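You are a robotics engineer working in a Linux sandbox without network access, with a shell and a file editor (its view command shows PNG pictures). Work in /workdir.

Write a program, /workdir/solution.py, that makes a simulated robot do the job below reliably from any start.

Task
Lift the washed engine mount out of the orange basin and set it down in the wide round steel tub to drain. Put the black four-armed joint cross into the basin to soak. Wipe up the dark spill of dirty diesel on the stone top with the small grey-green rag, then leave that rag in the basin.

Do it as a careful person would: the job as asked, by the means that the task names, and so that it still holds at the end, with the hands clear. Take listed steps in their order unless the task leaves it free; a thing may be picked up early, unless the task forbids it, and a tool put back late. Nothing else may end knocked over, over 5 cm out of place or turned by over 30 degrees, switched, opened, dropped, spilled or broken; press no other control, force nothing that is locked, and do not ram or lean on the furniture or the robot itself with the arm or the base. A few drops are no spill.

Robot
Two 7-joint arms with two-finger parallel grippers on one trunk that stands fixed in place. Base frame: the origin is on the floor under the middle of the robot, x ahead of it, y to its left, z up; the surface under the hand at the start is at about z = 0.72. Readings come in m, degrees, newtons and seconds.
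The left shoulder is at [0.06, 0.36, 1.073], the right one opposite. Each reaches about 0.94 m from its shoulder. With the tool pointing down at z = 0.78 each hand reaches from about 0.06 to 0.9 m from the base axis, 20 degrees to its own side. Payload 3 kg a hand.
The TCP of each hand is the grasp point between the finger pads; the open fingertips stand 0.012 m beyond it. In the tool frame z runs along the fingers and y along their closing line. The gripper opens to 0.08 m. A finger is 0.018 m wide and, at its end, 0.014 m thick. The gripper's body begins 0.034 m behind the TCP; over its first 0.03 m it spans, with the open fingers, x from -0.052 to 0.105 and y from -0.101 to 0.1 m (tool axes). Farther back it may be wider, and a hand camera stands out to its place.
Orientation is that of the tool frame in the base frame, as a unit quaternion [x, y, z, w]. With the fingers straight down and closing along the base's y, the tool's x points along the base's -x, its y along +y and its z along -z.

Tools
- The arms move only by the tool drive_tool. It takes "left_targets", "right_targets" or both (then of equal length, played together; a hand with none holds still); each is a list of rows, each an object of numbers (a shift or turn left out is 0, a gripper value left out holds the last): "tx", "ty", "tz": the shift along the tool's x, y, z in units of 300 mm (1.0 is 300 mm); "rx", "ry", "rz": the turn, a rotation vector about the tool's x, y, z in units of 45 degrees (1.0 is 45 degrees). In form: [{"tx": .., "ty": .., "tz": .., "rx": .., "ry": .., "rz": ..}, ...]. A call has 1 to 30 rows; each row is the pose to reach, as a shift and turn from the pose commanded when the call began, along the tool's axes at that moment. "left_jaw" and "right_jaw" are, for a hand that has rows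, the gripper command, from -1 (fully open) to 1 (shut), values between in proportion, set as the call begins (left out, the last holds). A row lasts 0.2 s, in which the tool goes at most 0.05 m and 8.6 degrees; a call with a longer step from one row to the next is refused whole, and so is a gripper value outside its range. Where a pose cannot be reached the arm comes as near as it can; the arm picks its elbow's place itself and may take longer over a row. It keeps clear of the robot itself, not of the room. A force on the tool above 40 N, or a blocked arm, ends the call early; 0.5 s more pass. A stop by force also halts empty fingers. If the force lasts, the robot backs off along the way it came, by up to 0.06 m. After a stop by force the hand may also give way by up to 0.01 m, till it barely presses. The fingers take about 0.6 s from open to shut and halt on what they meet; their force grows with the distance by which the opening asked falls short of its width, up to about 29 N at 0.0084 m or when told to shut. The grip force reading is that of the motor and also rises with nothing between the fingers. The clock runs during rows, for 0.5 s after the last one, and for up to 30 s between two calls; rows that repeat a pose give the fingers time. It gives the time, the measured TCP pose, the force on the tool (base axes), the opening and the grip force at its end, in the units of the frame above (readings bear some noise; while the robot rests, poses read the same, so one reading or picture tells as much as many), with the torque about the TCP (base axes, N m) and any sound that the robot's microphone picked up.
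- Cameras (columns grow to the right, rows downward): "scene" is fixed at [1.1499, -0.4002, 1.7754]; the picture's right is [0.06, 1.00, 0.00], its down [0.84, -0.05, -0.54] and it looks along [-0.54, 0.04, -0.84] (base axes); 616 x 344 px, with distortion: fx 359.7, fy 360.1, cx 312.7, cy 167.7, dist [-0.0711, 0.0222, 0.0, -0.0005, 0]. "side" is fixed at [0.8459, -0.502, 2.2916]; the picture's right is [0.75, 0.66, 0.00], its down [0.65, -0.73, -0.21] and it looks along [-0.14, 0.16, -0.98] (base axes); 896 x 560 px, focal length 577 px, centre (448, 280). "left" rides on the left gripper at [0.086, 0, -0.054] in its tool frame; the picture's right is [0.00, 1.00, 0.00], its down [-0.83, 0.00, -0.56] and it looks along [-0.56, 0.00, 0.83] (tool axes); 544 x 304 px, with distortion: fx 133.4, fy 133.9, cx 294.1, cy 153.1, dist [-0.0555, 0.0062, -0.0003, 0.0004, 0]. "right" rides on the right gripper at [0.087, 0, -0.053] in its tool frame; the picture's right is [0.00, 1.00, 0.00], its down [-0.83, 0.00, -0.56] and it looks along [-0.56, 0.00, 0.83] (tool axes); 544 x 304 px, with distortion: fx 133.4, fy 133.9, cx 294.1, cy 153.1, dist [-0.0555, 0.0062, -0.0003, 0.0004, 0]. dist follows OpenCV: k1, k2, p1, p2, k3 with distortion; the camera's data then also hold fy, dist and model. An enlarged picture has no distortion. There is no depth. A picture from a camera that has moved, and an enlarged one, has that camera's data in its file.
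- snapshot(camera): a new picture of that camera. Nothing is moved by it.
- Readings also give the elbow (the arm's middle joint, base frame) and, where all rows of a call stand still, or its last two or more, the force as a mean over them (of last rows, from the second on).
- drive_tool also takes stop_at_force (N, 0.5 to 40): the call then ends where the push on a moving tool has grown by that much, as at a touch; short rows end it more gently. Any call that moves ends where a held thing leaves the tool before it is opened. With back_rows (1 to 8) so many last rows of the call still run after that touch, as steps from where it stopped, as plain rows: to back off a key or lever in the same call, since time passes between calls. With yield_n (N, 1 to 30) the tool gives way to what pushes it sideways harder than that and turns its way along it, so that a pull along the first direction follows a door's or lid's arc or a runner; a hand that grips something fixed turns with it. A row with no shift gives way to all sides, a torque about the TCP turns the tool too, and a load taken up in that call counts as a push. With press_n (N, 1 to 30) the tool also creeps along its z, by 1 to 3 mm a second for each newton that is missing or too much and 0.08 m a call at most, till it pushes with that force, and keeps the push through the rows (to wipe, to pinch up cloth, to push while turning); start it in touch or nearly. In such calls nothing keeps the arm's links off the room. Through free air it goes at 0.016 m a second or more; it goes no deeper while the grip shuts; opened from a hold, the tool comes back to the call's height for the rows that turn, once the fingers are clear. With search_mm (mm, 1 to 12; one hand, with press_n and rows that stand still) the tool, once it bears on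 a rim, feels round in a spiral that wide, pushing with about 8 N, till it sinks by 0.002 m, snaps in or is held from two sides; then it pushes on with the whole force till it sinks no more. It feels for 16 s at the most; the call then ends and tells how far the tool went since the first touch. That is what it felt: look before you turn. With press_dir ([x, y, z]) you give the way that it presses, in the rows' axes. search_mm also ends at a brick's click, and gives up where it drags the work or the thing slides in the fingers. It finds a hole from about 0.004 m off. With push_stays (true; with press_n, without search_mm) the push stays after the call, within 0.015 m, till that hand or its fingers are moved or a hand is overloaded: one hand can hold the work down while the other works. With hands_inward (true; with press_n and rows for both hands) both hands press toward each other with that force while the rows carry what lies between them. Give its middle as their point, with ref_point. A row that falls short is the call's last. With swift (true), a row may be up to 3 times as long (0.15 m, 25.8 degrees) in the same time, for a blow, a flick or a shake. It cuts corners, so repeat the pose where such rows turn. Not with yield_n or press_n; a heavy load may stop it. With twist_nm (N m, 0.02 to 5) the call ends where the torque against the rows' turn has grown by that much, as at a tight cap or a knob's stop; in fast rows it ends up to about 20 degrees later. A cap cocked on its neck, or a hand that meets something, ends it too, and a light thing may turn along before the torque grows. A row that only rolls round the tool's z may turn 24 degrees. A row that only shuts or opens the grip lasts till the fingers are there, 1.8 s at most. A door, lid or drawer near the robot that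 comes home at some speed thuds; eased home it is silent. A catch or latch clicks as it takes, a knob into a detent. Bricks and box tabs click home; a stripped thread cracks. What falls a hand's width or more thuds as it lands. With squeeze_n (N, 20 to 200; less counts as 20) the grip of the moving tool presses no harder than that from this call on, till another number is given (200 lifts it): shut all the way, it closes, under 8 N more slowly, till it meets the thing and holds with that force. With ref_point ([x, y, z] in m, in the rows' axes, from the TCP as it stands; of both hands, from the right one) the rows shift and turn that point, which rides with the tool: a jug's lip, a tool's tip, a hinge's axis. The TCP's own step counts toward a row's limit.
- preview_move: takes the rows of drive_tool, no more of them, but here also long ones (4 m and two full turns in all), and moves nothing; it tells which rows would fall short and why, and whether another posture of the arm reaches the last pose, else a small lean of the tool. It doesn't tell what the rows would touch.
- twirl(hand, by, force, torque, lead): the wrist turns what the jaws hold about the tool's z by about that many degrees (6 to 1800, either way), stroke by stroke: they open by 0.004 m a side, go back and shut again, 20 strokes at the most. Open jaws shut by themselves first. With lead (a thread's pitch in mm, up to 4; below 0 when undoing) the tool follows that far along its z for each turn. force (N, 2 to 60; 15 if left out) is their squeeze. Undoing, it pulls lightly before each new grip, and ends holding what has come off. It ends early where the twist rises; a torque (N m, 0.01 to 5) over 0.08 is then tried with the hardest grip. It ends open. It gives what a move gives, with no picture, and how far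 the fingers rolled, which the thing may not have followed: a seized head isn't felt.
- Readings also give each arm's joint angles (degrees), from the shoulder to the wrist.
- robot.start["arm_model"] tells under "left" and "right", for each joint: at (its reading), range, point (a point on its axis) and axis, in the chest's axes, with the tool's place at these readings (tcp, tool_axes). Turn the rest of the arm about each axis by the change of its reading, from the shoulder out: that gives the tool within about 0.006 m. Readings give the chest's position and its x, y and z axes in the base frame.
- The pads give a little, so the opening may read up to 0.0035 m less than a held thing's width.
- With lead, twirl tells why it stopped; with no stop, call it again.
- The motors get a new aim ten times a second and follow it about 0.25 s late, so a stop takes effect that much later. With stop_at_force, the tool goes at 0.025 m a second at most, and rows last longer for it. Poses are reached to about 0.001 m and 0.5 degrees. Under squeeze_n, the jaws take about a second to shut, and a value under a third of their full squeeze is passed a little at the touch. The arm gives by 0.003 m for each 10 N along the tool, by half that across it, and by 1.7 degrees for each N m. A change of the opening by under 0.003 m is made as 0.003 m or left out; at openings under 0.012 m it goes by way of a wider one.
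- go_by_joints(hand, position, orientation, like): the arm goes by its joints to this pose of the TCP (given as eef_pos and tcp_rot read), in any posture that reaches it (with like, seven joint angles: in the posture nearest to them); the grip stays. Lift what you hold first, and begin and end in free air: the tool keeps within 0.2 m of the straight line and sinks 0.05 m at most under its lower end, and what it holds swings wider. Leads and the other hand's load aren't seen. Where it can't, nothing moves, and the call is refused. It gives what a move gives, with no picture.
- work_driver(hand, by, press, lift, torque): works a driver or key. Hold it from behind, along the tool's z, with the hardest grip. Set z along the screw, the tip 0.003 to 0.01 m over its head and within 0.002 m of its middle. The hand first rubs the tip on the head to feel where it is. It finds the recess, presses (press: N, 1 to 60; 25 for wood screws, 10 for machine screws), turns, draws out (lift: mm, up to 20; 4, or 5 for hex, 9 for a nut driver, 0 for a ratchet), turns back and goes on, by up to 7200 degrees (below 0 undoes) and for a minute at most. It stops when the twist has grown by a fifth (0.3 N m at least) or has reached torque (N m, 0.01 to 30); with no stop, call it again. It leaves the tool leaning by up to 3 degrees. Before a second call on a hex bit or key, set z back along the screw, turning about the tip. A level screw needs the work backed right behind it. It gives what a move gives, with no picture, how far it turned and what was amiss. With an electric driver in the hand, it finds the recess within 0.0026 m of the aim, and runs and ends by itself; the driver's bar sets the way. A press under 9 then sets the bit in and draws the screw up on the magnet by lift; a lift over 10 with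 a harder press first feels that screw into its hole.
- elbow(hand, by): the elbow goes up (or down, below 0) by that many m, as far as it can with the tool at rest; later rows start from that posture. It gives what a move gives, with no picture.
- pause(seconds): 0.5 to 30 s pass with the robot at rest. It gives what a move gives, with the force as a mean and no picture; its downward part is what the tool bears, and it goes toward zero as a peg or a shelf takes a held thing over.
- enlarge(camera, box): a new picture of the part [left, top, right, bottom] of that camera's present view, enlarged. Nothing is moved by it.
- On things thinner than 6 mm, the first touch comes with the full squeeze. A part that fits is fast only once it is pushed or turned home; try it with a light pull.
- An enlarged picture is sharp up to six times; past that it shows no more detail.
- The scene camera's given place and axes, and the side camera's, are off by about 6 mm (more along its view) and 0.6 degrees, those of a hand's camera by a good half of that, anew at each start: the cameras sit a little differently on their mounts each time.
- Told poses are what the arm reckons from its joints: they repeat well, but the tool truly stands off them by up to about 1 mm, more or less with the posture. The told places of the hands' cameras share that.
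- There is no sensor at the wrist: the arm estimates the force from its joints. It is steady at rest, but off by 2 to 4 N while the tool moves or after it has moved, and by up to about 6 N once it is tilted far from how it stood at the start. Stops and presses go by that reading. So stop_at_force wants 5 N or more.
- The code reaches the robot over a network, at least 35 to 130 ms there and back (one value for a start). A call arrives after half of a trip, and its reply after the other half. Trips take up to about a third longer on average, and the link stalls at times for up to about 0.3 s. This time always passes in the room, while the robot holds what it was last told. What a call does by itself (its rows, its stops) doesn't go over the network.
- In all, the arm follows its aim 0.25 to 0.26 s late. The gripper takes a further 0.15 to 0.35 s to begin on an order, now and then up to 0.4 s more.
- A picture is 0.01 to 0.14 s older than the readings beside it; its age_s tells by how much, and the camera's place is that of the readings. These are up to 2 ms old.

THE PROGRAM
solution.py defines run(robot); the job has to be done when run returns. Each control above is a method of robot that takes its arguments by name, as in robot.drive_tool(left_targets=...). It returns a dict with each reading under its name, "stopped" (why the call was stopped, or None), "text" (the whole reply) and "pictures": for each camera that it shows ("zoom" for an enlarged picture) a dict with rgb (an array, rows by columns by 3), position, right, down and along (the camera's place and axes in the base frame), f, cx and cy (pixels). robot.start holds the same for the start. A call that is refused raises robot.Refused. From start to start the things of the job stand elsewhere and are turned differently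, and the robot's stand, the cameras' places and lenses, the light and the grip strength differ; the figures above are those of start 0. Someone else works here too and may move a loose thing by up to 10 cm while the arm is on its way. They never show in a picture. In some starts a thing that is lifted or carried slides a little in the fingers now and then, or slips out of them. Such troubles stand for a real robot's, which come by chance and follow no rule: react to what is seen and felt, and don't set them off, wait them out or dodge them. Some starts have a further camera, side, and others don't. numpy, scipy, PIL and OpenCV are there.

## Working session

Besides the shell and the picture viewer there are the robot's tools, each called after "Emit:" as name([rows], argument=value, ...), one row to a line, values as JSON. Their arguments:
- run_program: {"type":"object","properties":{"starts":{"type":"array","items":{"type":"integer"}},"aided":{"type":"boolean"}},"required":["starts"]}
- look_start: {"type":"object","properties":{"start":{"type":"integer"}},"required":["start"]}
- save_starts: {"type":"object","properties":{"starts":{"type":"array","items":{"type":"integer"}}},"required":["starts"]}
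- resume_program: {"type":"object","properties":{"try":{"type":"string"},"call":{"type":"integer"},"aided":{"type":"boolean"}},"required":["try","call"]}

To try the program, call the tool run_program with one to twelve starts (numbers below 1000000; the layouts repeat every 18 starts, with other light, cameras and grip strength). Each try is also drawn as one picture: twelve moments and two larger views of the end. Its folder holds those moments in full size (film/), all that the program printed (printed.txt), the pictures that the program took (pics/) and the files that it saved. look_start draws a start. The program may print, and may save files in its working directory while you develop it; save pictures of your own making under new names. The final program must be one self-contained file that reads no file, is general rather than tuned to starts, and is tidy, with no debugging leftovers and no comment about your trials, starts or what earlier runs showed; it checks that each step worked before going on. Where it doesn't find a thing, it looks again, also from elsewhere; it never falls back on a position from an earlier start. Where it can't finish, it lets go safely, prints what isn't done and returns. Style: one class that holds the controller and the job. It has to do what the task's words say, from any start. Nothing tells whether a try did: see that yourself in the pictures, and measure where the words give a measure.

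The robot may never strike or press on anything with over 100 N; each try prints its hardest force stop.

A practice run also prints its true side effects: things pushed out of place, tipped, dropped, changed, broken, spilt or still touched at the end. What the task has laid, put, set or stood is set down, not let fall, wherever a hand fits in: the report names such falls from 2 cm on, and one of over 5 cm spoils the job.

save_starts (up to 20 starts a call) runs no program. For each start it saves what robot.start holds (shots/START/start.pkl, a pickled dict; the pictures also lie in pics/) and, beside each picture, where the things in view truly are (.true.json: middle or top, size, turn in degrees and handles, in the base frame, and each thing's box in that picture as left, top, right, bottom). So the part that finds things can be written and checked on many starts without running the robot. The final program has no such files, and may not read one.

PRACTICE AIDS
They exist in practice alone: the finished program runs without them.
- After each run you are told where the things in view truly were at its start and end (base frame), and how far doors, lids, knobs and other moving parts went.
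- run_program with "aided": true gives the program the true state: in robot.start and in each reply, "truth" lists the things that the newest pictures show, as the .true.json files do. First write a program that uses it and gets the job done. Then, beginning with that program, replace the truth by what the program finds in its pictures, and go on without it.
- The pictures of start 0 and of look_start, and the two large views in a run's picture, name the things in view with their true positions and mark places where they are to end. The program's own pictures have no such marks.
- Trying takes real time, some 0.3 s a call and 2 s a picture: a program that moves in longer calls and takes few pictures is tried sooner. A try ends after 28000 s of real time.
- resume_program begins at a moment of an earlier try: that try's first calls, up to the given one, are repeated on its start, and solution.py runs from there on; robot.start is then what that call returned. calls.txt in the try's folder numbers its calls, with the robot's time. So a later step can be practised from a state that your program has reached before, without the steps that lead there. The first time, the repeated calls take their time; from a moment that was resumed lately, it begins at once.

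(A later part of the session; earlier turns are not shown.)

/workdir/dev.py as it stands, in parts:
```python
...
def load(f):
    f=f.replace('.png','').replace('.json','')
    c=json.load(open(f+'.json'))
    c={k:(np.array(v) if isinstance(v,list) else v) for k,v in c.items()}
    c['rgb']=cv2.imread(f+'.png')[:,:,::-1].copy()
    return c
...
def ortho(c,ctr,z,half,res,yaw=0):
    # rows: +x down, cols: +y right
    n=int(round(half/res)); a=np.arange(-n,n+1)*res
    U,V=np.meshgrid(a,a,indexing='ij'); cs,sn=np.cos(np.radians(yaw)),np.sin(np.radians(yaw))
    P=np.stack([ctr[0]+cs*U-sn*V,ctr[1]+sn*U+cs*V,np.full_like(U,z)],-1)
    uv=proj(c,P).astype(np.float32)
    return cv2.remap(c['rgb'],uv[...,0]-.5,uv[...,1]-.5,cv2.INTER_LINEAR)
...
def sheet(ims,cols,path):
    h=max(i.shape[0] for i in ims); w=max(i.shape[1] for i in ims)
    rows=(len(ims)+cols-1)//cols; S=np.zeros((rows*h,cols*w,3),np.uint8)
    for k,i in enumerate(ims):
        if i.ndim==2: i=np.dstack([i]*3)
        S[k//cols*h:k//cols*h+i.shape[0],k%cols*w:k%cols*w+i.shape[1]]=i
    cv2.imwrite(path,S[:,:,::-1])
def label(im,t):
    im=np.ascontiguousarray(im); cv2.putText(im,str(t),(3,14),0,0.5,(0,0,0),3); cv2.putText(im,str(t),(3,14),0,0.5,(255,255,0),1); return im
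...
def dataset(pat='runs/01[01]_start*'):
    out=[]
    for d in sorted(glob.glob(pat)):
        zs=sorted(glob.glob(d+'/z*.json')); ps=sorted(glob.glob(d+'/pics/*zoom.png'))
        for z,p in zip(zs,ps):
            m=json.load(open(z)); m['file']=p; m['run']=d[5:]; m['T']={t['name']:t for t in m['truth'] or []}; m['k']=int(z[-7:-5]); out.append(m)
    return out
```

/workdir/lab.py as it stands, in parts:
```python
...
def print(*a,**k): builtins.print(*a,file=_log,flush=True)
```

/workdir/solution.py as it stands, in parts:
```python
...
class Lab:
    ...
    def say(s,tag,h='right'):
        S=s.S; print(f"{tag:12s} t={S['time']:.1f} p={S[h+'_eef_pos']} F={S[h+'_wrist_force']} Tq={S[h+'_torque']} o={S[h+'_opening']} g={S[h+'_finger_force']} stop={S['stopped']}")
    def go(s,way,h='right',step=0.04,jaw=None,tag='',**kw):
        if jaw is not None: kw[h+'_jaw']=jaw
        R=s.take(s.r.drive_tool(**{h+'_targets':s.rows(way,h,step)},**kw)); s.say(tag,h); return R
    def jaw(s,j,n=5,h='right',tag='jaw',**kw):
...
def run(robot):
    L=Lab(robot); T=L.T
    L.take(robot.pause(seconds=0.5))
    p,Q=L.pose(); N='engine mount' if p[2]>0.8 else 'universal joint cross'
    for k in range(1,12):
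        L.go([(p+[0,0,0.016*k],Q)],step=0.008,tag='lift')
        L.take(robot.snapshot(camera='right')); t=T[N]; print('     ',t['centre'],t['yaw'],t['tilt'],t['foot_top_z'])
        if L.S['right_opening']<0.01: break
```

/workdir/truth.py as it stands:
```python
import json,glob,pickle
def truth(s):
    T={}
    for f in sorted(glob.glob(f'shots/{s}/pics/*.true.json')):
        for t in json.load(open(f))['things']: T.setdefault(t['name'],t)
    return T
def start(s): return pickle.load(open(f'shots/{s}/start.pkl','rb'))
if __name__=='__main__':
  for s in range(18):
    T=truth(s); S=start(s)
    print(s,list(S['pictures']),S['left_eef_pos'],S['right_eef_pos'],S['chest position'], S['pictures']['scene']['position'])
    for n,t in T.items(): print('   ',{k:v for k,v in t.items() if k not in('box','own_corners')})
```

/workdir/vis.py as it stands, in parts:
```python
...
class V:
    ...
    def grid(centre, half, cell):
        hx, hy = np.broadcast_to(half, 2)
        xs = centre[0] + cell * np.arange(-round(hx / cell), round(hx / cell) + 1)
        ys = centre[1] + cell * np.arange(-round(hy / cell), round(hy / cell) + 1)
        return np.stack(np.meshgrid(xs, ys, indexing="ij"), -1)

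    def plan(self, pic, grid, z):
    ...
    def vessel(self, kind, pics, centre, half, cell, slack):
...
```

View /workdir/v/a.png

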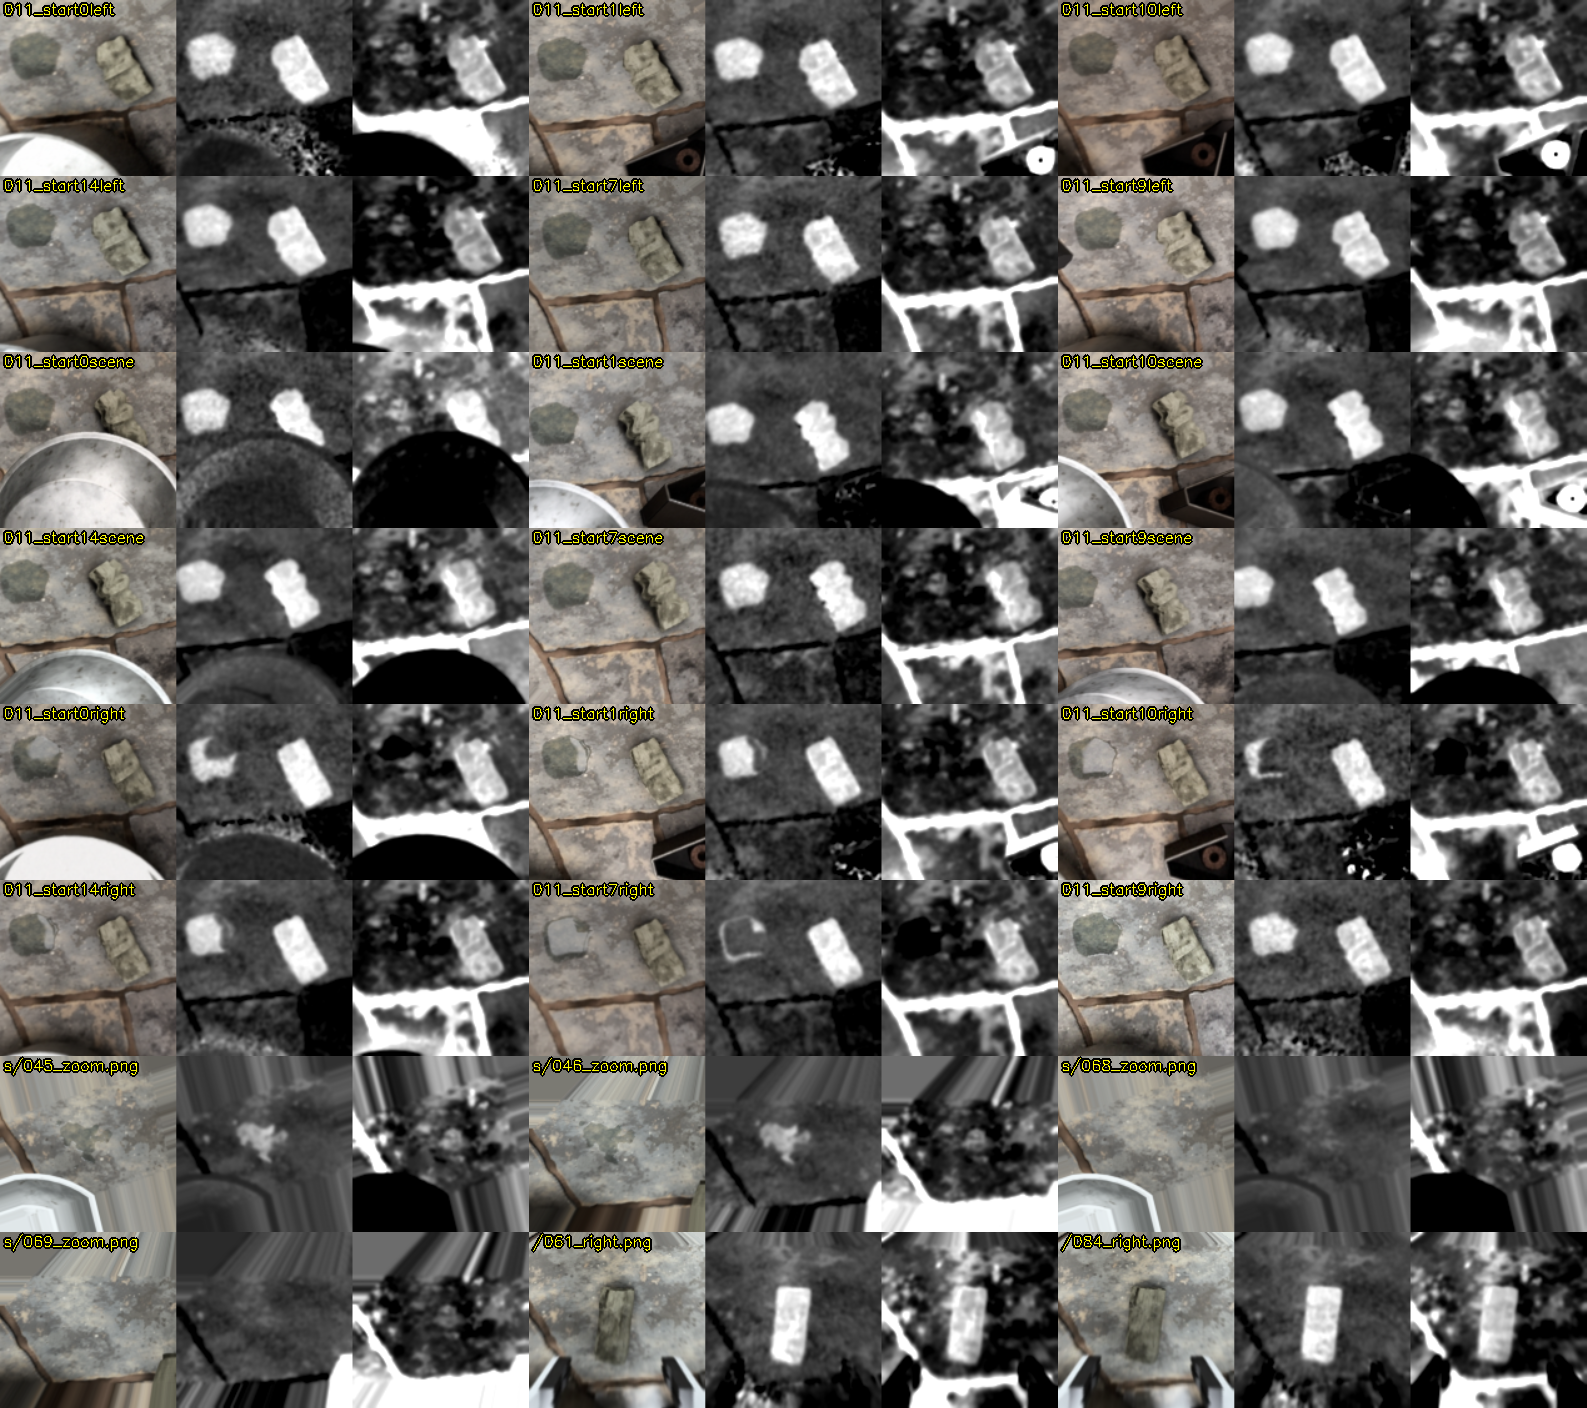

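```bash
cd /workdir && grep -H MOVED runs/01[01]*/log.txt runs/01[01]*/printed.txt 2>/dev/null; grep -v '^PIC' runs/011_start6/log.txt | cut -c1-210 | head -70; python - <<'E'
from truth import *
print(set((truth(s)['universal joint cross']['centre'][2],truth(s)['wash basin']['centre'][2],truth(s)['engine mount']['centre'][2]) for s in range(36)))
for s in range(0,18): S=start(s); print(s,S['left_eef_pos'],S['right_eef_pos'],S['right_joint angles'],S['right_tcp_rot'])
print([ (j['at'],j['range']) for j in S['arm_model']['right']['joints']] if 'joints' in S['arm_model']['right'] else S['arm_model']['right'])
E
```

```text
runs/011_start9/log.txt:MOVED cross before hover
park         t=2.4 p=[0.3796, 0.3003, 1.1492] F=[1.3, -1.0, -0.2] Tq=[0.09, 0.05, 0.06] o=0.08 g=0.1 stop=None
survey       t=4.0 p=[0.4188, -0.55, 1.1199] F=[0.1, -0.2, -0.6] Tq=[-0.01, -0.09, 0.07] o=0.08 g=0.0 stop=None
survey       t=6.4 p=[0.4225, -0.2495, 1.1205] F=[0.1, -1.1, -1.3] Tq=[0.06, 0.08, 0.05] o=0.08 g=0.0 stop=None
survey       t=8.7 p=[0.4198, 0.0002, 1.1206] F=[-0.1, -1.7, -2.3] Tq=[0.13, -0.02, 0.0] o=0.08 g=0.1 stop=None
above        t=13.6 p=[0.7423, -0.6251, 1.0474] F=[0.4, -0.5, -0.1] Tq=[-0.04, 0.06, 0.1] o=0.08 g=0.1 stop=None
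hover        t=15.1 p=[0.7424, -0.6258, 0.9205] F=[-0.4, -1.7, -0.9] Tq=[0.14, -0.05, -0.02] o=0.08 g=0.0 stop=None
down         t=19.4 p=[0.7415, -0.6258, 0.835] F=[0.2, -0.6, -1.7] Tq=[-0.01, 0.04, 0.04] o=0.08 g=0.1 stop=None
    engine mount [0.756, -0.617, 0.793] 120.0 90 [0.724, 0.862] None
jaw          t=21.6 p=[0.742, -0.6252, 0.8349] F=[3.5, -1.0, -1.5] Tq=[0.04, 0.09, 0.02] o=0.0499 g=41.0 stop=None
lift         t=24.7 p=[0.7411, -0.625, 1.0004] F=[0.9, -1.9, -20.4] Tq=[0.02, 0.02, 0.02] o=0.0499 g=40.7 stop=None
    engine mount [0.756, -0.617, 0.958] 120.0 90 [0.889, 1.028] None
carry        t=30.2 p=[0.6721, -0.1486, 0.9984] F=[0.2, -0.6, -19.5] Tq=[0.01, 0.11, 0.12] o=0.0499 g=41.0 stop=None
    engine mount [0.672, -0.132, 0.957] -180.0 90 [0.887, 1.026] None
    catch tub [0.674, -0.148, 0.76] 90.0 0 [0.72, 0.801] None
lower        t=36.3 p=[0.6744, -0.1491, 0.8648] F=[-1.2, -1.3, -19.7] Tq=[0.07, -0.07, 0.0] o=0.0499 g=41.3 stop=None
    engine mount [0.675, -0.133, 0.823] 180.0 90 [0.753, 0.893] None
touch        t=40.8 p=[0.6745, -0.1482, 0.8352] F=[-1.5, -1.7, -17.7] Tq=[0.09, 0.03, 0.1] o=0.0499 g=40.9 stop=stopped in row 19 (right hand): the force on the tool changed by as much as was asked; the command
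jaw          t=42.9 p=[0.6737, -0.1478, 0.8359] F=[-0.2, -0.2, -1.7] Tq=[-0.02, 0.09, 0.08] o=0.08 g=0.0 stop=None
up           t=45.6 p=[0.6744, -0.147, 0.9988] F=[-1.4, -0.3, -0.8] Tq=[-0.03, -0.13, 0.05] o=0.08 g=0.2 stop=None
    engine mount [0.675, -0.132, 0.793] 180.0 90 [0.724, 0.862] None
above        t=49.1 p=[0.3904, -0.5405, 0.9801] F=[-0.1, -1.9, -2.0] Tq=[0.12, 0.01, -0.04] o=0.08 g=0.0 stop=None
hover        t=50.8 p=[0.389, -0.5414, 0.7996] F=[0.4, -0.9, 0.3] Tq=[0.07, 0.05, -0.03] o=0.08 g=0.1 stop=None
down         t=54.1 p=[0.3903, -0.5399, 0.7369] F=[-1.1, -0.5, -1.1] Tq=[-0.11, -0.09, 0.09] o=0.08 g=0.1 stop=None
    universal joint cross [0.39, -0.54, 0.733] 111.0 0 [0.72, 0.746] None
jaw          t=56.3 p=[0.3905, -0.5401, 0.7367] F=[-0.9, -0.9, -1.3] Tq=[-0.06, -0.06, 0.11] o=0.0492 g=40.7 stop=None
lift         t=58.7 p=[0.3898, -0.5393, 0.9093] F=[-0.3, -1.3, -3.8] Tq=[-0.02, -0.07, -0.03] o=0.0492 g=39.6 stop=None
    universal joint cross [0.389, -0.539, 0.906] 111.0 0 [0.893, 0.919] None
carry        t=62.9 p=[0.7489, -0.6208, 0.9091] F=[-1.1, -1.2, -4.0] Tq=[0.09, -0.11, 0.06] o=0.0492 g=40.3 stop=None
    universal joint cross [0.748, -0.621, 0.906] 135.0 0 [0.893, 0.919] None
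    wash basin [0.709, -0.62, 0.789] -90.0 0 [0.72, 0.857] None
lower        t=65.2 p=[0.7488, -0.6192, 0.7654] F=[-1.2, -2.0, -4.4] Tq=[0.1, -0.13, 0.07] o=0.049 g=39.7 stop=None
touch        t=68.7 p=[0.7492, -0.6198, 0.7428] F=[-1.3, -0.2, -3.6] Tq=[-0.01, -0.06, 0.07] o=0.049 g=40.0 stop=stopped in row 14 (right hand): the force on the tool changed by as much as was asked; the comman
jaw          t=70.7 p=[0.7486, -0.6202, 0.7426] F=[0.2, -0.7, -0.5] Tq=[0.03, 0.04, 0.05] o=0.064 g=0.0 stop=None
up           t=72.7 p=[0.7477, -0.6201, 0.9493] F=[-0.6, -2.4, -2.4] Tq=[0.25, 0.06, 0.03] o=0.064 g=0.1 stop=None
    universal joint cross [0.748, -0.62, 0.737] 135.0 0 [0.724, 0.75] None
above        t=77.5 p=[0.4217, -0.0768, 0.981] F=[-1.3, -1.5, -1.3] Tq=[0.13, -0.2, -0.04] o=0.08 g=0.0 stop=None
hover        t=80.0 p=[0.42, -0.0736, 0.8006] F=[-0.6, -1.2, -0.9] Tq=[0.19, -0.19, 0.02] o=0.08 g=0.1 stop=None
down         t=83.5 p=[0.4225, -0.0753, 0.7334] F=[-0.8, -1.2, -2.1] Tq=[-0.02, -0.07, -0.01] o=0.08 g=0.1 stop=None
    small rag [0.422, -0.075, 0.729] None None None [[0.477, -0.072, 0.721], [0.454, -0.029, 0.723], [0.368, -0.077, 0.724], [0.39, -0.116, 0.723]]
jaw          t=86.9 p=[0.4223, -0.0756, 0.7333] F=[-0.2, -0.4, -1.1] Tq=[-0.06, 0.01, -0.02] o=0.0043 g=41.4 stop=None
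lift         t=89.5 p=[0.4218, -0.0746, 0.9202] F=[1.1, -2.6, -2.3] Tq=[0.21, 0.05, 0.04] o=0.0043 g=40.7 stop=None
    small rag [0.42, -0.073, 0.917] None None None [[0.471, -0.067, 0.91], [0.445, -0.031, 0.906], [0.375, -0.072, 0.905], [0.389, -0.111, 0.899]]
carry        t=94.5 p=[0.7084, -0.5702, 0.9175] F=[-0.9, -1.6, -1.1] Tq=[0.11, 0.02, 0.03] o=0.0043 g=40.8 stop=None
    small rag [0.708, -0.568, 0.914] None None None [[0.755, -0.589, 0.906], [0.751, -0.544, 0.904], [0.67, -0.545, 0.901], [0.663, -0.586, 0.895]]
lower        t=97.0 p=[0.7091, -0.5701, 0.7652] F=[-0.1, -0.1, -2.0] Tq=[-0.02, -0.07, 0.08] o=0.0043 g=41.1 stop=None
    small rag [0.708, -0.568, 0.761] None None None [[0.755, -0.589, 0.753], [0.751, -0.544, 0.75], [0.67, -0.546, 0.748], [0.663, -0.586, 0.743]]
jaw          t=99.3 p=[0.709, -0.5703, 0.7656] F=[-1.1, -1.1, -1.9] Tq=[0.11, -0.17, 0.03] o=0.0601 g=0.0 stop=None
up           t=101.5 p=[0.7093, -0.5712, 0.9794] F=[0.4, -0.8, -1.8] Tq=[-0.03, 0.12, -0.07] o=0.0601 g=0.1 stop=None
    small rag [0.708, -0.573, 0.74] None None None [[0.764, -0.588, 0.74], [0.757, -0.544, 0.724], [0.657, -0.554, 0.73], [0.659, -0.6, 0.734]]
{(0.733, 0.789, 0.793)}
0 [0.4848, -0.002, 1.0761] [0.4079, -0.534, 1.1737] [-22.8, -30.9, -3.1, 133.8, -1.6, 77.1, -24.9] [0.002, 1.0, 0.001, -0.001]
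1 [0.5283, -0.0142, 1.1293] [0.3567, -0.422, 1.1749] [-4.9, -47.4, -4.9, 144.4, -3.7, 83.0, -7.8] [0.0, 1.0, 0.0, -0.001]
2 [0.484, -0.0304, 1.1104] [0.1928, -0.7585, 1.0865] [-57.0, -23.6, -13.4, 140.2, -6.0, 63.0, -66.6] [0.0, 1.0, 0.0, 0.0]
3 [0.557, -0.1104, 1.1108] [0.3816, -0.4392, 1.0883] [-13.3, -40.6, -0.5, 153.1, -0.4, 67.5, -13.6] [0.0, 1.0, 0.0, 0.0]
4 [0.3347, -0.0286, 1.1784] [0.3715, -0.4057, 1.1618] [-4.1, -45.2, -3.1, 145.1, -2.2, 80.0, -6.0] [0.0, 1.0, 0.0, 0.0]
5 [0.5662, 0.0287, 1.1369] [0.3758, -0.3666, 1.0769] [-2.1, -43.5, 0.8, 156.6, 0.7, 66.9, -1.8] [0.0, 1.0, 0.001, -0.001]
6 [0.4843, -0.0233, 1.082] [0.3685, -0.3949, 1.1615] [-2.1, -46.2, -3.2, 145.8, -2.5, 80.2, -3.9] [-0.001, 1.0, -0.002, 0.001]
7 [0.5929, -0.0265, 1.1293] [0.4188, -0.3845, 1.1214] [-3.2, -35.8, -0.6, 145.1, -0.4, 70.7, -3.5] [0.0, 1.0, 0.0, 0.0]
8 [0.4846, -0.023, 1.1507] [0.2503, -0.7339, 1.0866] [-59.0, -23.0, -3.7, 140.2, -1.6, 62.8, -61.7] [0.0, 1.0, 0.0, 0.0]
9 [0.4852, -0.0086, 1.0891] [0.436, -0.492, 1.1346] [-18.2, -28.9, -1.0, 138.1, -0.4, 70.4, -18.6] [0.003, 1.0, 0.0, 0.004]
10 [0.3347, -0.0286, 1.1463] [0.4019, -0.5639, 1.0748] [-30.6, -26.4, -0.2, 145.0, -0.1, 61.4, -30.7] [0.0, 1.0, 0.0, 0.0]
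11 [0.5544, -0.0032, 1.1096] [0.3995, -0.4008, 1.1748] [-2.4, -39.9, -3.4, 139.9, -2.2, 79.9, -4.6] [0.0, 1.0, 0.0, 0.0]
12 [0.4846, -0.0212, 1.1159] [0.3421, -0.455, 1.1137] [-15.1, -48.7, -2.9, 154.1, -2.2, 74.5, -16.4] [0.0, 1.0, 0.0, 0.001]
13 [0.4073, -0.0549, 1.0893] [0.3995, -0.474, 1.082] [-17.4, -34.7, -1.1, 150.2, -0.7, 64.5, -18.1] [-0.001, 1.0, 0.0, 0.0]
14 [0.5663, -0.0029, 1.082] [0.3345, -0.4875, 1.132] [-20.9, -47.7, -3.1, 150.9, -2.3, 76.7, -22.5] [0.0, 1.0, 0.0, 0.0]
15 [0.4089, -0.0367, 1.099] [0.235, -0.7415, 1.1133] [-64.9, -24.1, -0.3, 137.2, -0.3, 66.9, -65.1] [0.0, 1.0, 0.0, -0.001]
16 [0.4079, -0.0428, 1.0914] [0.4641, -0.4806, 1.1723] [-15.4, -25.0, -1.0, 129.3, -0.4, 75.7, -16.2] [0.0, 1.0, 0.0, 0.0]
17 [0.4061, -0.0612, 1.0809] [0.3987, -0.5502, 1.1443] [-27.3, -30.8, -1.7, 138.1, -0.9, 72.7, -28.4] [0.0, 1.0, 0.0, 0.0]
{'at': [-27.32, -30.8, -1.67, 138.08, -0.92, 72.72, -28.44], 'range': [[-164.0, 164.0], [-99.0, 99.0], [-164.0, 164.0], [6.0, 174.0], [-164.0, 164.0], [-33.0, 179.0], [-209.0, 119.0]], 'point': [[0.06, -0.36, 0.0], [0.06, -0.36, 0.0], [-0.0837, -0.2858, 0.2714], [-0.0219, -0.3204, 0.3137], [0.3213, -0.5081, 0.2783], [0.3213, -0.5081, 0.2783], [0.3986, -0.5501, 0.1713]], 'axis': [[0.0, 0.0, 1.0], [0.4589, 0.8885, 0.0], [-0.4549, 0.235, 0.859], [0.4809, 0.8766, 0.0149], [0.8392, -0.4554, -0.2972], [0.4768, 0.879, -0.0004], [-0.0003, -0.0002, -1.0]], 'slides': [False, False, False, False, False, False, False], 'tcp': [0.3986, -0.5501, 0.0713], 'tool_axes': [[-1.0, 0.0006, 0.0003], [0.0006, 1.0, -0.0002], [-0.0003, -0.0002, -1.0]]}
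```

```bash
cd /workdir && cat > t7.py <<'E'
from dev import *
from truth import *
from vis import V
import time
v=V()
for d in sorted(glob.glob('runs/01[01]_start*'))[:15]:
    s=int(d.split('start')[1]); T=truth(s); out=[]
    for f in sorted(glob.glob(d+'/pics/*right.png')):
        p=load(f)
        for kind,n in (('basin','wash basin'),('tub','catch tub')):
            c=np.array(T[n]['centre'])[:2]
            if np.linalg.norm(p['position'][:2]-c)<0.3 and p['position'][2]>0.93:
                q,sc,o=v.vessel(kind,[p],c+[0.021,0.031],0.13,0.002,0.0)
                out.append(f"{kind[0]} z{p['position'][2]:.2f} d{np.linalg.norm(p['position'][:2]-c):.2f} e{1000*np.linalg.norm(q-c):.0f} {sc:.2f}/{o:.2f}")
    print(s,' | '.join(out))
E
python t7.py
```

```text
2 b z1.17 d0.30 e13 0.48/0.19 | b z1.05 d0.07 e15 0.10/0.07 | t z1.06 d0.09 e1 0.39/0.15 | t z1.05 d0.09 e10 0.49/0.18 | b z0.96 d0.05 e27 0.13/0.11 | b z1.00 d0.05 e16 0.16/0.12 | b z0.97 d0.10 e27 0.17/0.12 | b z1.03 d0.10 e15 0.18/0.11
3 b z1.17 d0.26 e1 0.58/0.18 | b z1.05 d0.07 e3 0.19/0.07 | t z1.05 d0.08 e3 0.49/0.18 | t z1.05 d0.09 e5 0.79/0.17 | b z0.97 d0.05 e1 0.16/0.10 | b z1.00 d0.05 e3 0.30/0.10 | b z0.98 d0.10 e3 0.22/0.12 | b z1.03 d0.10 e3 0.38/0.11
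5 b z1.13 d0.30 e7 0.64/0.21 | b z1.17 d0.25 e6 0.61/0.19 | b z1.05 d0.07 e6 0.17/0.08 | t z1.06 d0.09 e3 0.51/0.12 | t z1.05 d0.09 e3 0.90/0.23 | b z0.96 d0.05 e5 0.17/0.09 | b z1.00 d0.05 e5 0.28/0.09 | b z0.97 d0.10 e8 0.22/0.14 | b z1.04 d0.10 e5 0.35/0.12
0 b z1.05 d0.07 e5 0.11/0.09 | t z1.05 d0.08 e3 0.44/0.17 | t z1.05 d0.09 e3 0.88/0.18 | b z0.96 d0.05 e6 0.12/0.09 | b z1.00 d0.05 e9 0.25/0.07 | t z0.98 d0.29 e6 0.51/0.14 | b z0.97 d0.10 e13 0.24/0.11 | b z1.04 d0.10 e7 0.32/0.10
1 b z1.18 d0.27 e1 0.56/0.18 | b z1.05 d0.07 e5 0.16/0.06 | t z1.05 d0.09 e3 0.40/0.22 | t z1.05 d0.09 e5 0.71/0.17 | b z0.96 d0.05 e7 0.17/0.12 | b z1.00 d0.05 e3 0.28/0.09 | b z0.98 d0.10 e8 0.21/0.13 | b z1.03 d0.10 e3 0.32/0.10
10 b z1.13 d0.27 e10 0.45/0.19 | b z1.17 d0.26 e7 0.49/0.18 | b z1.05 d0.07 e9 0.14/0.06 | t z1.05 d0.09 e3 0.41/0.16 | t z1.05 d0.09 e5 0.60/0.17 | b z0.97 d0.10 e16 0.22/0.12 | b z1.04 d0.10 e10 0.26/0.11
11 b z1.23 d0.30 e6 0.63/0.18 | b z1.18 d0.24 e3 0.60/0.17 | b z1.05 d0.07 e7 0.18/0.08 | t z1.05 d0.09 e3 0.39/0.27 | t z1.05 d0.09 e8 0.62/0.19 | b z0.96 d0.05 e6 0.14/0.10 | b z1.00 d0.05 e4 0.28/0.10 | b z0.97 d0.10 e7 0.20/0.13 | b z1.03 d0.10 e3 0.33/0.15
12 b z1.17 d0.24 e5 0.58/0.18 | b z1.05 d0.07 e5 0.14/0.07 | t z1.05 d0.09 e3 0.39/0.27 | t z1.05 d0.09 e7 0.57/0.17 | t z0.95 d0.28 e14 0.30/0.12 | t z1.01 d0.28 e11 0.38/0.13 | b z0.97 d0.10 e5 0.23/0.14 | b z1.03 d0.10 e3 0.29/0.11
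13 b z1.18 d0.29 e5 0.65/0.20 | b z1.05 d0.07 e8 0.14/0.07 | t z1.05 d0.09 e1 0.48/0.18 | t z1.05 d0.09 e1 0.82/0.19 | b z0.96 d0.05 e3 0.14/0.08 | b z1.00 d0.05 e3 0.22/0.07 | b z0.98 d0.10 e9 0.19/0.12 | b z1.03 d0.10 e7 0.34/0.10
14 b z1.17 d0.24 e7 0.58/0.20 | b z1.05 d0.07 e4 0.13/0.10 | t z1.05 d0.08 e5 0.46/0.21 | t z1.05 d0.09 e5 0.75/0.17 | b z0.96 d0.05 e11 0.15/0.11 | b z1.00 d0.05 e5 0.25/0.08 | b z0.97 d0.10 e7 0.25/0.12 | b z1.03 d0.10 e5 0.32/0.13
15 b z1.05 d0.07 e11 0.13/0.06 | t z1.06 d0.12 e6 0.43/0.23 | t z1.05 d0.13 e4 0.87/0.23 | b z0.97 d0.05 e3 0.17/0.06 | b z1.00 d0.05 e1 0.26/0.11 | b z0.97 d0.10 e5 0.22/0.12 | b z1.04 d0.10 e1 0.30/0.10
6 b z1.05 d0.07 e1 0.12/0.05 | t z1.05 d0.09 e6 0.43/0.18 | t z1.05 d0.09 e7 0.70/0.18 | b z0.96 d0.05 e178 0.10/0.09 | b z1.00 d0.05 e16 0.19/0.08 | b z0.97 d0.10 e6 0.16/0.12 | b z1.03 d0.10 e14 0.29/0.09
7 b z0.98 d0.07 e9 0.27/0.07 | b z1.05 d0.07 e6 0.40/0.08 | b z0.96 d0.05 e9 0.20/0.12
8 b z1.05 d0.07 e12 0.14/0.06 | t z1.05 d0.09 e8 0.53/0.12 | t z1.05 d0.09 e8 0.88/0.18 | b z0.96 d0.05 e15 0.14/0.09 | b z1.00 d0.05 e14 0.26/0.05 | b z0.98 d0.10 e11 0.23/0.12 | b z1.03 d0.10 e13 0.30/0.09
9 b z1.06 d0.07 e1 0.15/0.06 | t z1.05 d0.09 e5 0.49/0.14 | t z1.05 d0.09 e5 0.87/0.17 | b z0.97 d0.10 e9 0.24/0.14 | b z1.03 d0.10 e9 0.30/0.10
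```

```bash
cd /workdir && cat > t6.py <<'E'
from dev import *
from truth import *
from vis import V
v=V()
D=dataset()
def feats(pic,c,half=0.14,cell=0.002,z=0.725):
    g=v.grid(c,half,cell); rgb,seen=v.plan(pic,g,z)
    L=np.log(cv2.GaussianBlur(rgb,(0,0),1.2)+8); F=np.dstack([L[...,1]-.5*(L[...,0]+L[...,2]),L[...,0]-L[...,2],L.mean(2)])
    return rgb,F,seen,g
im=lambda a,s:np.dstack([np.clip(64+a*s,0,255).astype(np.uint8)]*3)
ims=[]
for run in sorted(set(d['run'] for d in D)):
    ds=[d for d in D if d['run']==run]; s=int(run.split('start')[1]); r=np.array(truth(s)['small rag']['centre'])[:2]
    refs=[]
    for d in ds:
        if d['cam']=='right' and d['tag'] in('survey','rag','spill','cross'):
            c=(0.40,d['pos'][1]) if d['tag']=='survey' else (r if d['tag']!='cross' else truth(s)['universal joint cross']['centre'])
            rgb,F,seen,g=feats(load(d['file']),c,0.1); refs.append(np.median(F[seen],0))
    refs=np.array(refs); ref=np.median(refs,0)
    d=ds[-1]
    if d['tag']!='basin': continue
    b=np.array(d['T']['wash basin']['centre']); rgb,F,seen,g=feats(load(d['file']),b,z=0.74); F-=ref
    a=np.linalg.norm(g-d['T']['small rag']['centre'][:2],axis=2)<0.008
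    print(run,'ref',ref.round(3),'sd',refs.std(0).round(3),'rag in basin',F[a].mean(0).round(3))
    m=(F[...,0]>0.02)&(F[...,1]>0.02)&(F[...,2]>-0.6)
    ims.append(label(np.hstack([rgb.astype(np.uint8),im(F[...,0],3000),im(F[...,1],1000),im(m,190)]),run))
sheet(ims,3,'v/a.png')
E
python t6.py
```

```text
010_start2 ref [-0.006  0.151  4.795] sd [0.001 0.037 0.102] rag in basin [ 0.037  0.12  -0.039]
010_start3 ref [4.000e-03 9.900e-02 4.859e+00] sd [0.007 0.114 0.099] rag in basin [ 0.037  0.124 -0.148]
010_start5 ref [0.019 0.107 4.849] sd [0.008 0.165 0.129] rag in basin [ 0.044  0.113 -0.141]
011_start0 ref [0.005 0.121 4.797] sd [0.002 0.016 0.143] rag in basin [ 0.046  0.141 -0.535]
011_start1 ref [0.005 0.133 4.983] sd [0.002 0.062 0.098] rag in basin [ 0.039  0.128 -0.151]
011_start10 ref [-1.000e-03  1.650e-01  4.805e+00] sd [0.008 0.101 0.119] rag in basin [ 0.039  0.128 -0.175]
011_start11 ref [4.000e-03 6.700e-02 4.847e+00] sd [0.021 0.218 0.126] rag in basin [ 0.039  0.151 -0.204]
011_start12 ref [-0.     0.021  4.927] sd [0.018 0.219 0.143] rag in basin [ 0.039  0.119 -0.131]
011_start13 ref [-0.007  0.2    4.955] sd [0.002 0.029 0.097] rag in basin [ 0.038  0.143 -0.23 ]
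011_start14 ref [-1.000e-03  1.310e-01  4.692e+00] sd [0.02  0.227 0.14 ] rag in basin [ 0.039  0.148 -0.193]
011_start15 ref [0.005 0.1   4.879] sd [0.001 0.023 0.094] rag in basin [ 0.036  0.133 -0.265]
011_start6 ref [0.011 0.129 4.719] sd [0.001 0.028 0.078] rag in basin [ 0.039  0.148 -0.258]
011_start8 ref [0.011 0.139 4.963] sd [0.002 0.025 0.133] rag in basin [ 0.037  0.129 -0.227]
011_start9 ref [0.011 0.086 4.902] sd [0.001 0.036 0.172] rag in basin [ 0.034  0.113 -0.066]
```

View /workdir/v/a.png

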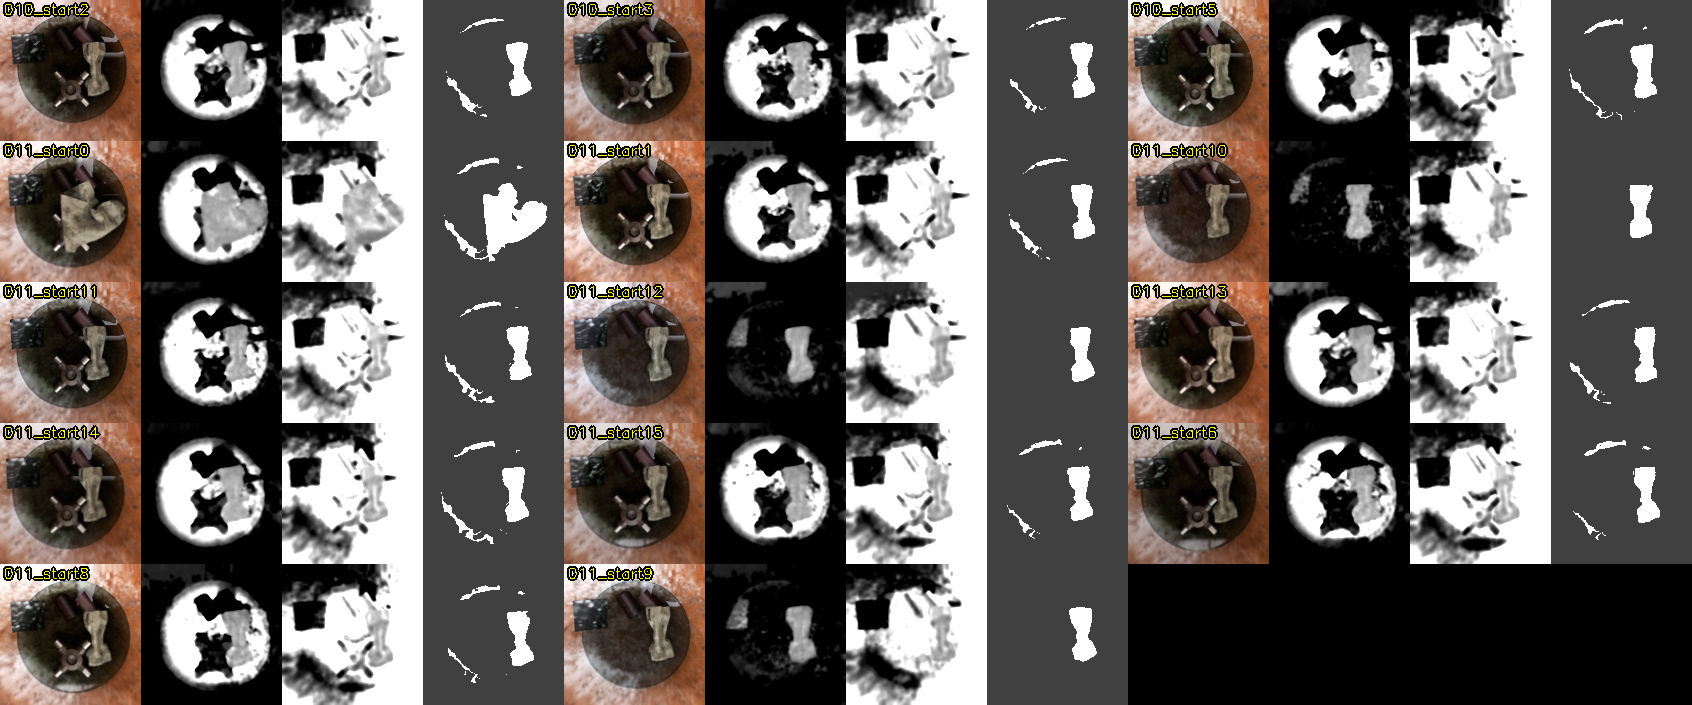

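```bash
cd /workdir && cat > t6.py <<'E'
from dev import *
D=dataset()
ims=[]
for d in D:
    s=int(d['run'].split('start')[1])
    if s in(0,1,2,6,10,15) and (d['tag']=='mount_tub' or d['tag']=='mount' and d['cam']=='right'):
        m=d['T']['engine mount']
        ims.append(label(ortho(load(d['file']),m['centre'],0.862,0.1,0.0008,yaw=m['yaw']),d['run']+d['tag']))
sheet(ims,6,'v/a.png')
E
python t6.py
```

```text
(no output)
```

View /workdir/v/a.png

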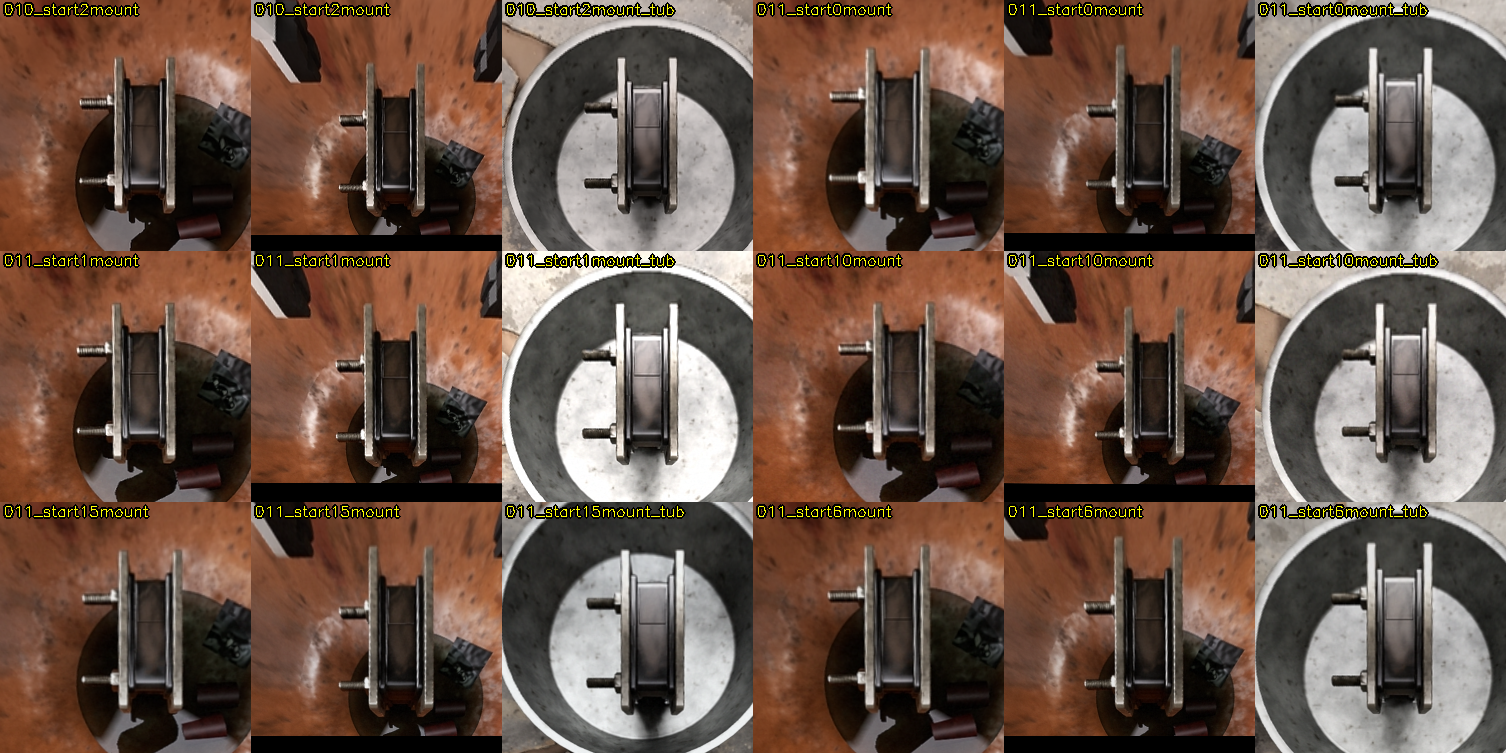

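```bash
cd /workdir && cat > job.py <<'E'
"""Moves the engine mount to the tub, soaks the joint cross and wipes up the diesel spill."""
import itertools

import cv2
import numpy as np
from scipy.signal import fftconvolve
from scipy.spatial.transform import Rotation


class Job:
    """The right hand does the work; the left one stands aside and watches the spill.

    A pose is (x, y, z, yaw, tilt) of the TCP and a spot is (x, y, yaw) of a thing, in metres
    and degrees. With a positive tilt the hand leans back, toward its camera.
    """

    TOP = 0.72
    CLEAR = 0.96
    TRIES = 6
    SHOULDERS = {"left": (0.06, 0.36), "right": (0.06, -0.36)}
    AREA = ((0.60, -0.30), (0.34, 0.58))
    LOOKOUTS = [(x, y) for x in (0.48, 0.76) for y in (-0.65, -0.33, 0.0)]
    LEFT_LOOKOUTS = [(0.38, 0.32, 1.15, -45, 0), (0.55, 0.34, 1.15, -85, 0),
                     (0.28, 0.30, 1.25, -30, 10)]
    REST = (0.40, -0.45, 1.15, 0, 0)

    # Height of the rim, and radii of its two edges, of the floor inside and of the foot outside.
    VESSELS = {
        "basin": dict(rim=0.858, edges=(0.2095, 0.2205), floor=0.108, foot=0.15),
        "tub": dict(rim=0.801, edges=(0.1465, 0.155), floor=0.128, foot=0.14),
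    }
    # Height of the thing's visible face; TCP heights to look at it, to hover, to grip and to
    # carry it; openings of a good grip; the hand's turns from its axis and the hand's tilts.
    THINGS = {
        "mount": dict(face=0.862, look=1.05, hover=0.92, grip=0.835, carry=1.025,
                      width=(0.044, 0.056), turns=(0,), period=180, tilts=(0,)),
        "cross": dict(face=0.740, look=0.98, hover=0.80, grip=0.737, carry=0.92,
                      width=(0.044, 0.054), turns=(45, 33, 57), period=90, tilts=(0, 10, 20)),
        "rag": dict(face=0.728, look=0.98, hover=0.80, grip=0.7335, carry=1.02,
                    width=(-0.01, 0.03), turns=(0, -20, 20, -45, 45, 90), period=180, tilts=(0,)),
    }
    # Boxes in the tool frame: a held cross, open fingers, body, camera with its stalk, flange.
    HAND = (((-0.038, 0.038), (-0.038, 0.038), (-0.010, 0.010)),
            ((-0.009, 0.009), (-0.056, 0.056), (-0.034, 0.012)),
            ((-0.028, 0.028), (-0.101, 0.101), (-0.140, -0.034)),
            ((-0.052, 0.105), (-0.020, 0.020), (-0.096, -0.034)),
            ((-0.045, 0.045), (-0.045, 0.045), (-0.170, -0.100)))

    def __init__(self, robot):
        self.robot = robot
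        self.state = dict(robot.start)
        self.cameras = dict(robot.start["pictures"])
        self.fixed_cameras = [name for name in self.cameras if name not in self.SHOULDERS]
        self.hand_points = [
            np.array(list(itertools.product(*[
                np.linspace(low, high, 2 + int((high - low) / 0.015)) for low, high in box])))
            for box in self.HAND]
        self.stone = {}
        self.vessels = {}
        self.places = {}
        self.spill_views = {}
        self.vacated = None
        self.held = None
        self.picked_at = None

    # ------------------------------------------------------------------ geometry

    @staticmethod
    def wrap(angle, period=360):
        return (angle + period / 2) % period - period / 2

    @staticmethod
    def heading(yaw):
        return np.array([np.cos(np.radians(yaw)), np.sin(np.radians(yaw))])

    @staticmethod
    def apart(a, b):
        return float(np.hypot(a[0] - b[0], a[1] - b[1]))

    @staticmethod
    def rotation(pose):
        return Rotation.from_euler("ZY", [pose[3], 180 - pose[4]], degrees=True)

    def at_height(self, pose, z):
        """The pose slid along the fingers to that height."""
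        back = (z - pose[2]) * np.tan(np.radians(pose[4])) * self.heading(pose[3])
        return np.array([pose[0] - back[0], pose[1] - back[1], z, pose[3], pose[4]])

    def wrist_yaw(self, point, yaw, hand="right"):
        """The same yaw, counted from the middle of the wrist's range at that point."""
        x, y = np.subtract(point[:2], self.SHOULDERS[hand])
        middle = np.degrees(np.arctan2(y, x)) + 45
        return middle + self.wrap(yaw - middle)

    @staticmethod
    def trace(way, step, turn):
        """Poses along the way, about a step and a turn apart; the first one is left out."""
        poses = []
        for a, b in zip(np.array(way[:-1], float), np.array(way[1:], float)):
            parts = max(np.linalg.norm((b - a)[:3]) / step, np.linalg.norm((b - a)[3:]) / turn)
            count = max(1, int(np.ceil(parts - 0.15)))
            poses += [a + (b - a) * (i + 1) / count for i in range(count)]
        return poses

    def clearance(self, way):
        """The least room between each box of the hand and the vessels or the top."""
        poses = [way[0], *self.trace(way, 0.015, 10)]
        frames = [(np.array(pose[:3]), self.rotation(pose).as_matrix().T) for pose in poses]
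        room = []
        for index, box in enumerate(self.hand_points):
            points = np.concatenate([origin + box @ axes for origin, axes in frames])
            z = points[:, 2]
            gaps = [z - self.TOP] if index > 1 else []
            for name, centre in self.vessels.items():
                size = self.VESSELS[name]
                radius = np.linalg.norm(points[:, :2] - centre, axis=1)
                inner = np.interp(z, (self.TOP, size["rim"]), (size["floor"], size["edges"][0]))
                outer = np.interp(z, (self.TOP, size["rim"]), (size["foot"], size["edges"][1]))
                side = np.maximum(inner - radius, radius - outer)
                above = np.hypot(np.maximum(side, 0), z - size["rim"])
                gaps.append(np.where(z > size["rim"], above, side))
            room.append(np.min(gaps))
        return np.array(room)

    def inside(self, name, point):
        return self.apart(point, self.vessels[name]) < self.VESSELS[name]["floor"]

    # -------------------------------------------------------------------- motion

    def frame(self, hand):
        return (np.array(self.state[hand + "_eef_pos"]),
                Rotation.from_quat(self.state[hand + "_tcp_rot"]))

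    def pose(self, hand="right"):
        position, rotation = self.frame(hand)
        axes = rotation.as_matrix()
        yaw = np.degrees(np.arctan2(-axes[0, 1], axes[1, 1]))
        tilt = np.degrees(np.arctan2(axes[:2, 2] @ self.heading(yaw), -axes[2, 2]))
        return np.array([*position, self.wrist_yaw(position, yaw, hand), tilt])

    def rows(self, poses, hand="right"):
        position, rotation = self.frame(hand)
        rows = []
        for pose in poses:
            shift = rotation.inv().apply(pose[:3] - position) / 0.3
            turn = np.degrees((rotation.inv() * self.rotation(pose)).as_rotvec()) / 45
            rows.append(dict(zip(("tx", "ty", "tz", "rx", "ry", "rz"),
                                 map(float, [*shift, *turn]))))
        return rows

    def drive(self, *way, hand="right", step=0.04, **options):
        """Moves through the poses; returns why the robot stopped early, or None."""
        while len(way):
            poses = self.trace([self.pose(hand), *way], step, 7)
            rows = {hand + "_targets": self.rows(poses[:30], hand)}
            self.state.update(self.robot.drive_tool(**rows, **options))
            if self.state["stopped"]:
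                if "left the tool" in self.state["stopped"]:
                    self.lose()
                return self.state["stopped"]
            if np.linalg.norm(self.pose(hand)[:3] - poses[:30][-1][:3]) > 0.03:
                return "the arm fell short"
            way = poses[30:]
        return None

    def route(self, goal):
        """The way to a goal in free air that first leaves the things on the top."""
        here = self.pose()
        level = min(goal[2], self.CLEAR)
        return [goal] if here[2] > level - 0.01 else [self.at_height(here, level), goal]

    def travel(self, goal):
        for _ in range(2):
            stop = self.drive(*self.route(goal))
            if not stop:
                return
        raise RuntimeError("the hand could not move freely: " + stop)

    def reachable(self, way):
        poses = self.trace([self.pose(), *self.route(way[0]), *way[1:]], 0.1, 20)
        poses = poses[::-1][::1 + len(poses) // 31][::-1]
        try:
            reply = self.robot.preview_move(right_targets=self.rows(poses))
        except self.robot.Refused:
            return False
        return "fall short" not in reply["text"]

    def choose(self, options, load=False):
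        """Of (penalty, way) options, the reachable way that leaves the hand the most room."""
        ranked = []
        for penalty, way in options:
            room = self.clearance(way)
            turn = abs(way[0][3] - self.pose()[3])
            if room[1:].min() > 0.003:
                squeeze = np.maximum(0.035 - room[0 if load else 1:], 0) / 0.01
                ranked.append(((squeeze ** 2).sum() + penalty + turn / 360, way))
        ranked.sort(key=lambda option: option[0])
        return next((way for _, way in ranked[:20] if self.reachable(way)), None)

    def set_jaws(self, opening):
        self.state.update(self.robot.drive_tool(
            right_targets=[{"tx": 0.0}] * 4, right_jaw=float(np.clip(1 - opening / 0.04, -1, 1))))

    def touch_down(self, lowest, force):
        """Creeps toward the pose until a touch that a second push confirms."""
        for _ in range(5):
            before = self.pose()[2]
            stop = self.drive(lowest, step=0.002, stop_at_force=force)
            z = self.pose()[2]
            if not stop or "left the tool" in stop or before - z < 0.003 or z < lowest[2] + 0.012:
                return

    # -------------------------------------------------------------------- seeing

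    @staticmethod
    def project(pic, points):
        """Picture columns and rows of base-frame points, and their depth."""
        rays = np.asarray(points, float) - pic["position"]
        depth = np.maximum(rays @ pic["along"], 1e-3)
        x, y = rays @ pic["right"] / depth, rays @ pic["down"] / depth
        if pic.get("dist") is not None:
            k1, k2, p1, p2, k3 = pic["dist"]
            r = np.minimum(x * x + y * y, 9.0)
            scale = 1 + r * (k1 + r * (k2 + r * k3))
            x, y = (x * scale + 2 * p1 * x * y + p2 * (r + 2 * x * x),
                    y * scale + 2 * p2 * x * y + p1 * (r + 2 * y * y))
        return pic["cx"] + pic["f"] * x, pic["cy"] + pic.get("fy", pic["f"]) * y, depth

    def look(self, camera, centre=None, half=0.0, z=TOP):
        """A new picture, enlarged on a level rectangle if one is given."""
        view = dict(self.cameras[camera])
        notes = dict(camera=camera)
        if camera in self.SHOULDERS:
            position, rotation = self.frame(camera)
            change = rotation * Rotation.from_quat(self.robot.start[camera + "_tcp_rot"]).inv()
            offset = np.subtract(view["position"], self.robot.start[camera + "_eef_pos"])
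            view["position"] = position + change.apply(offset)
            view.update({key: change.apply(view[key]) for key in ("right", "down", "along")})
            notes["hand"] = (position, rotation.as_matrix(), self.state[camera + "_opening"])
        if centre is not None:
            corners = [[*(centre[:2] + np.multiply(half, signs)), z]
                       for signs in itertools.product((-1, 0, 1), repeat=2)]
            u, v, _ = self.project(view, corners)
            height, width = view["rgb"].shape[:2]
            box = np.clip([u.min(), v.min(), u.max(), v.max()], 0, [width, height] * 2)
            if min(box[2:] - box[:2]) > 12:
                reply = self.robot.enlarge(camera=camera, box=[int(edge) for edge in box])
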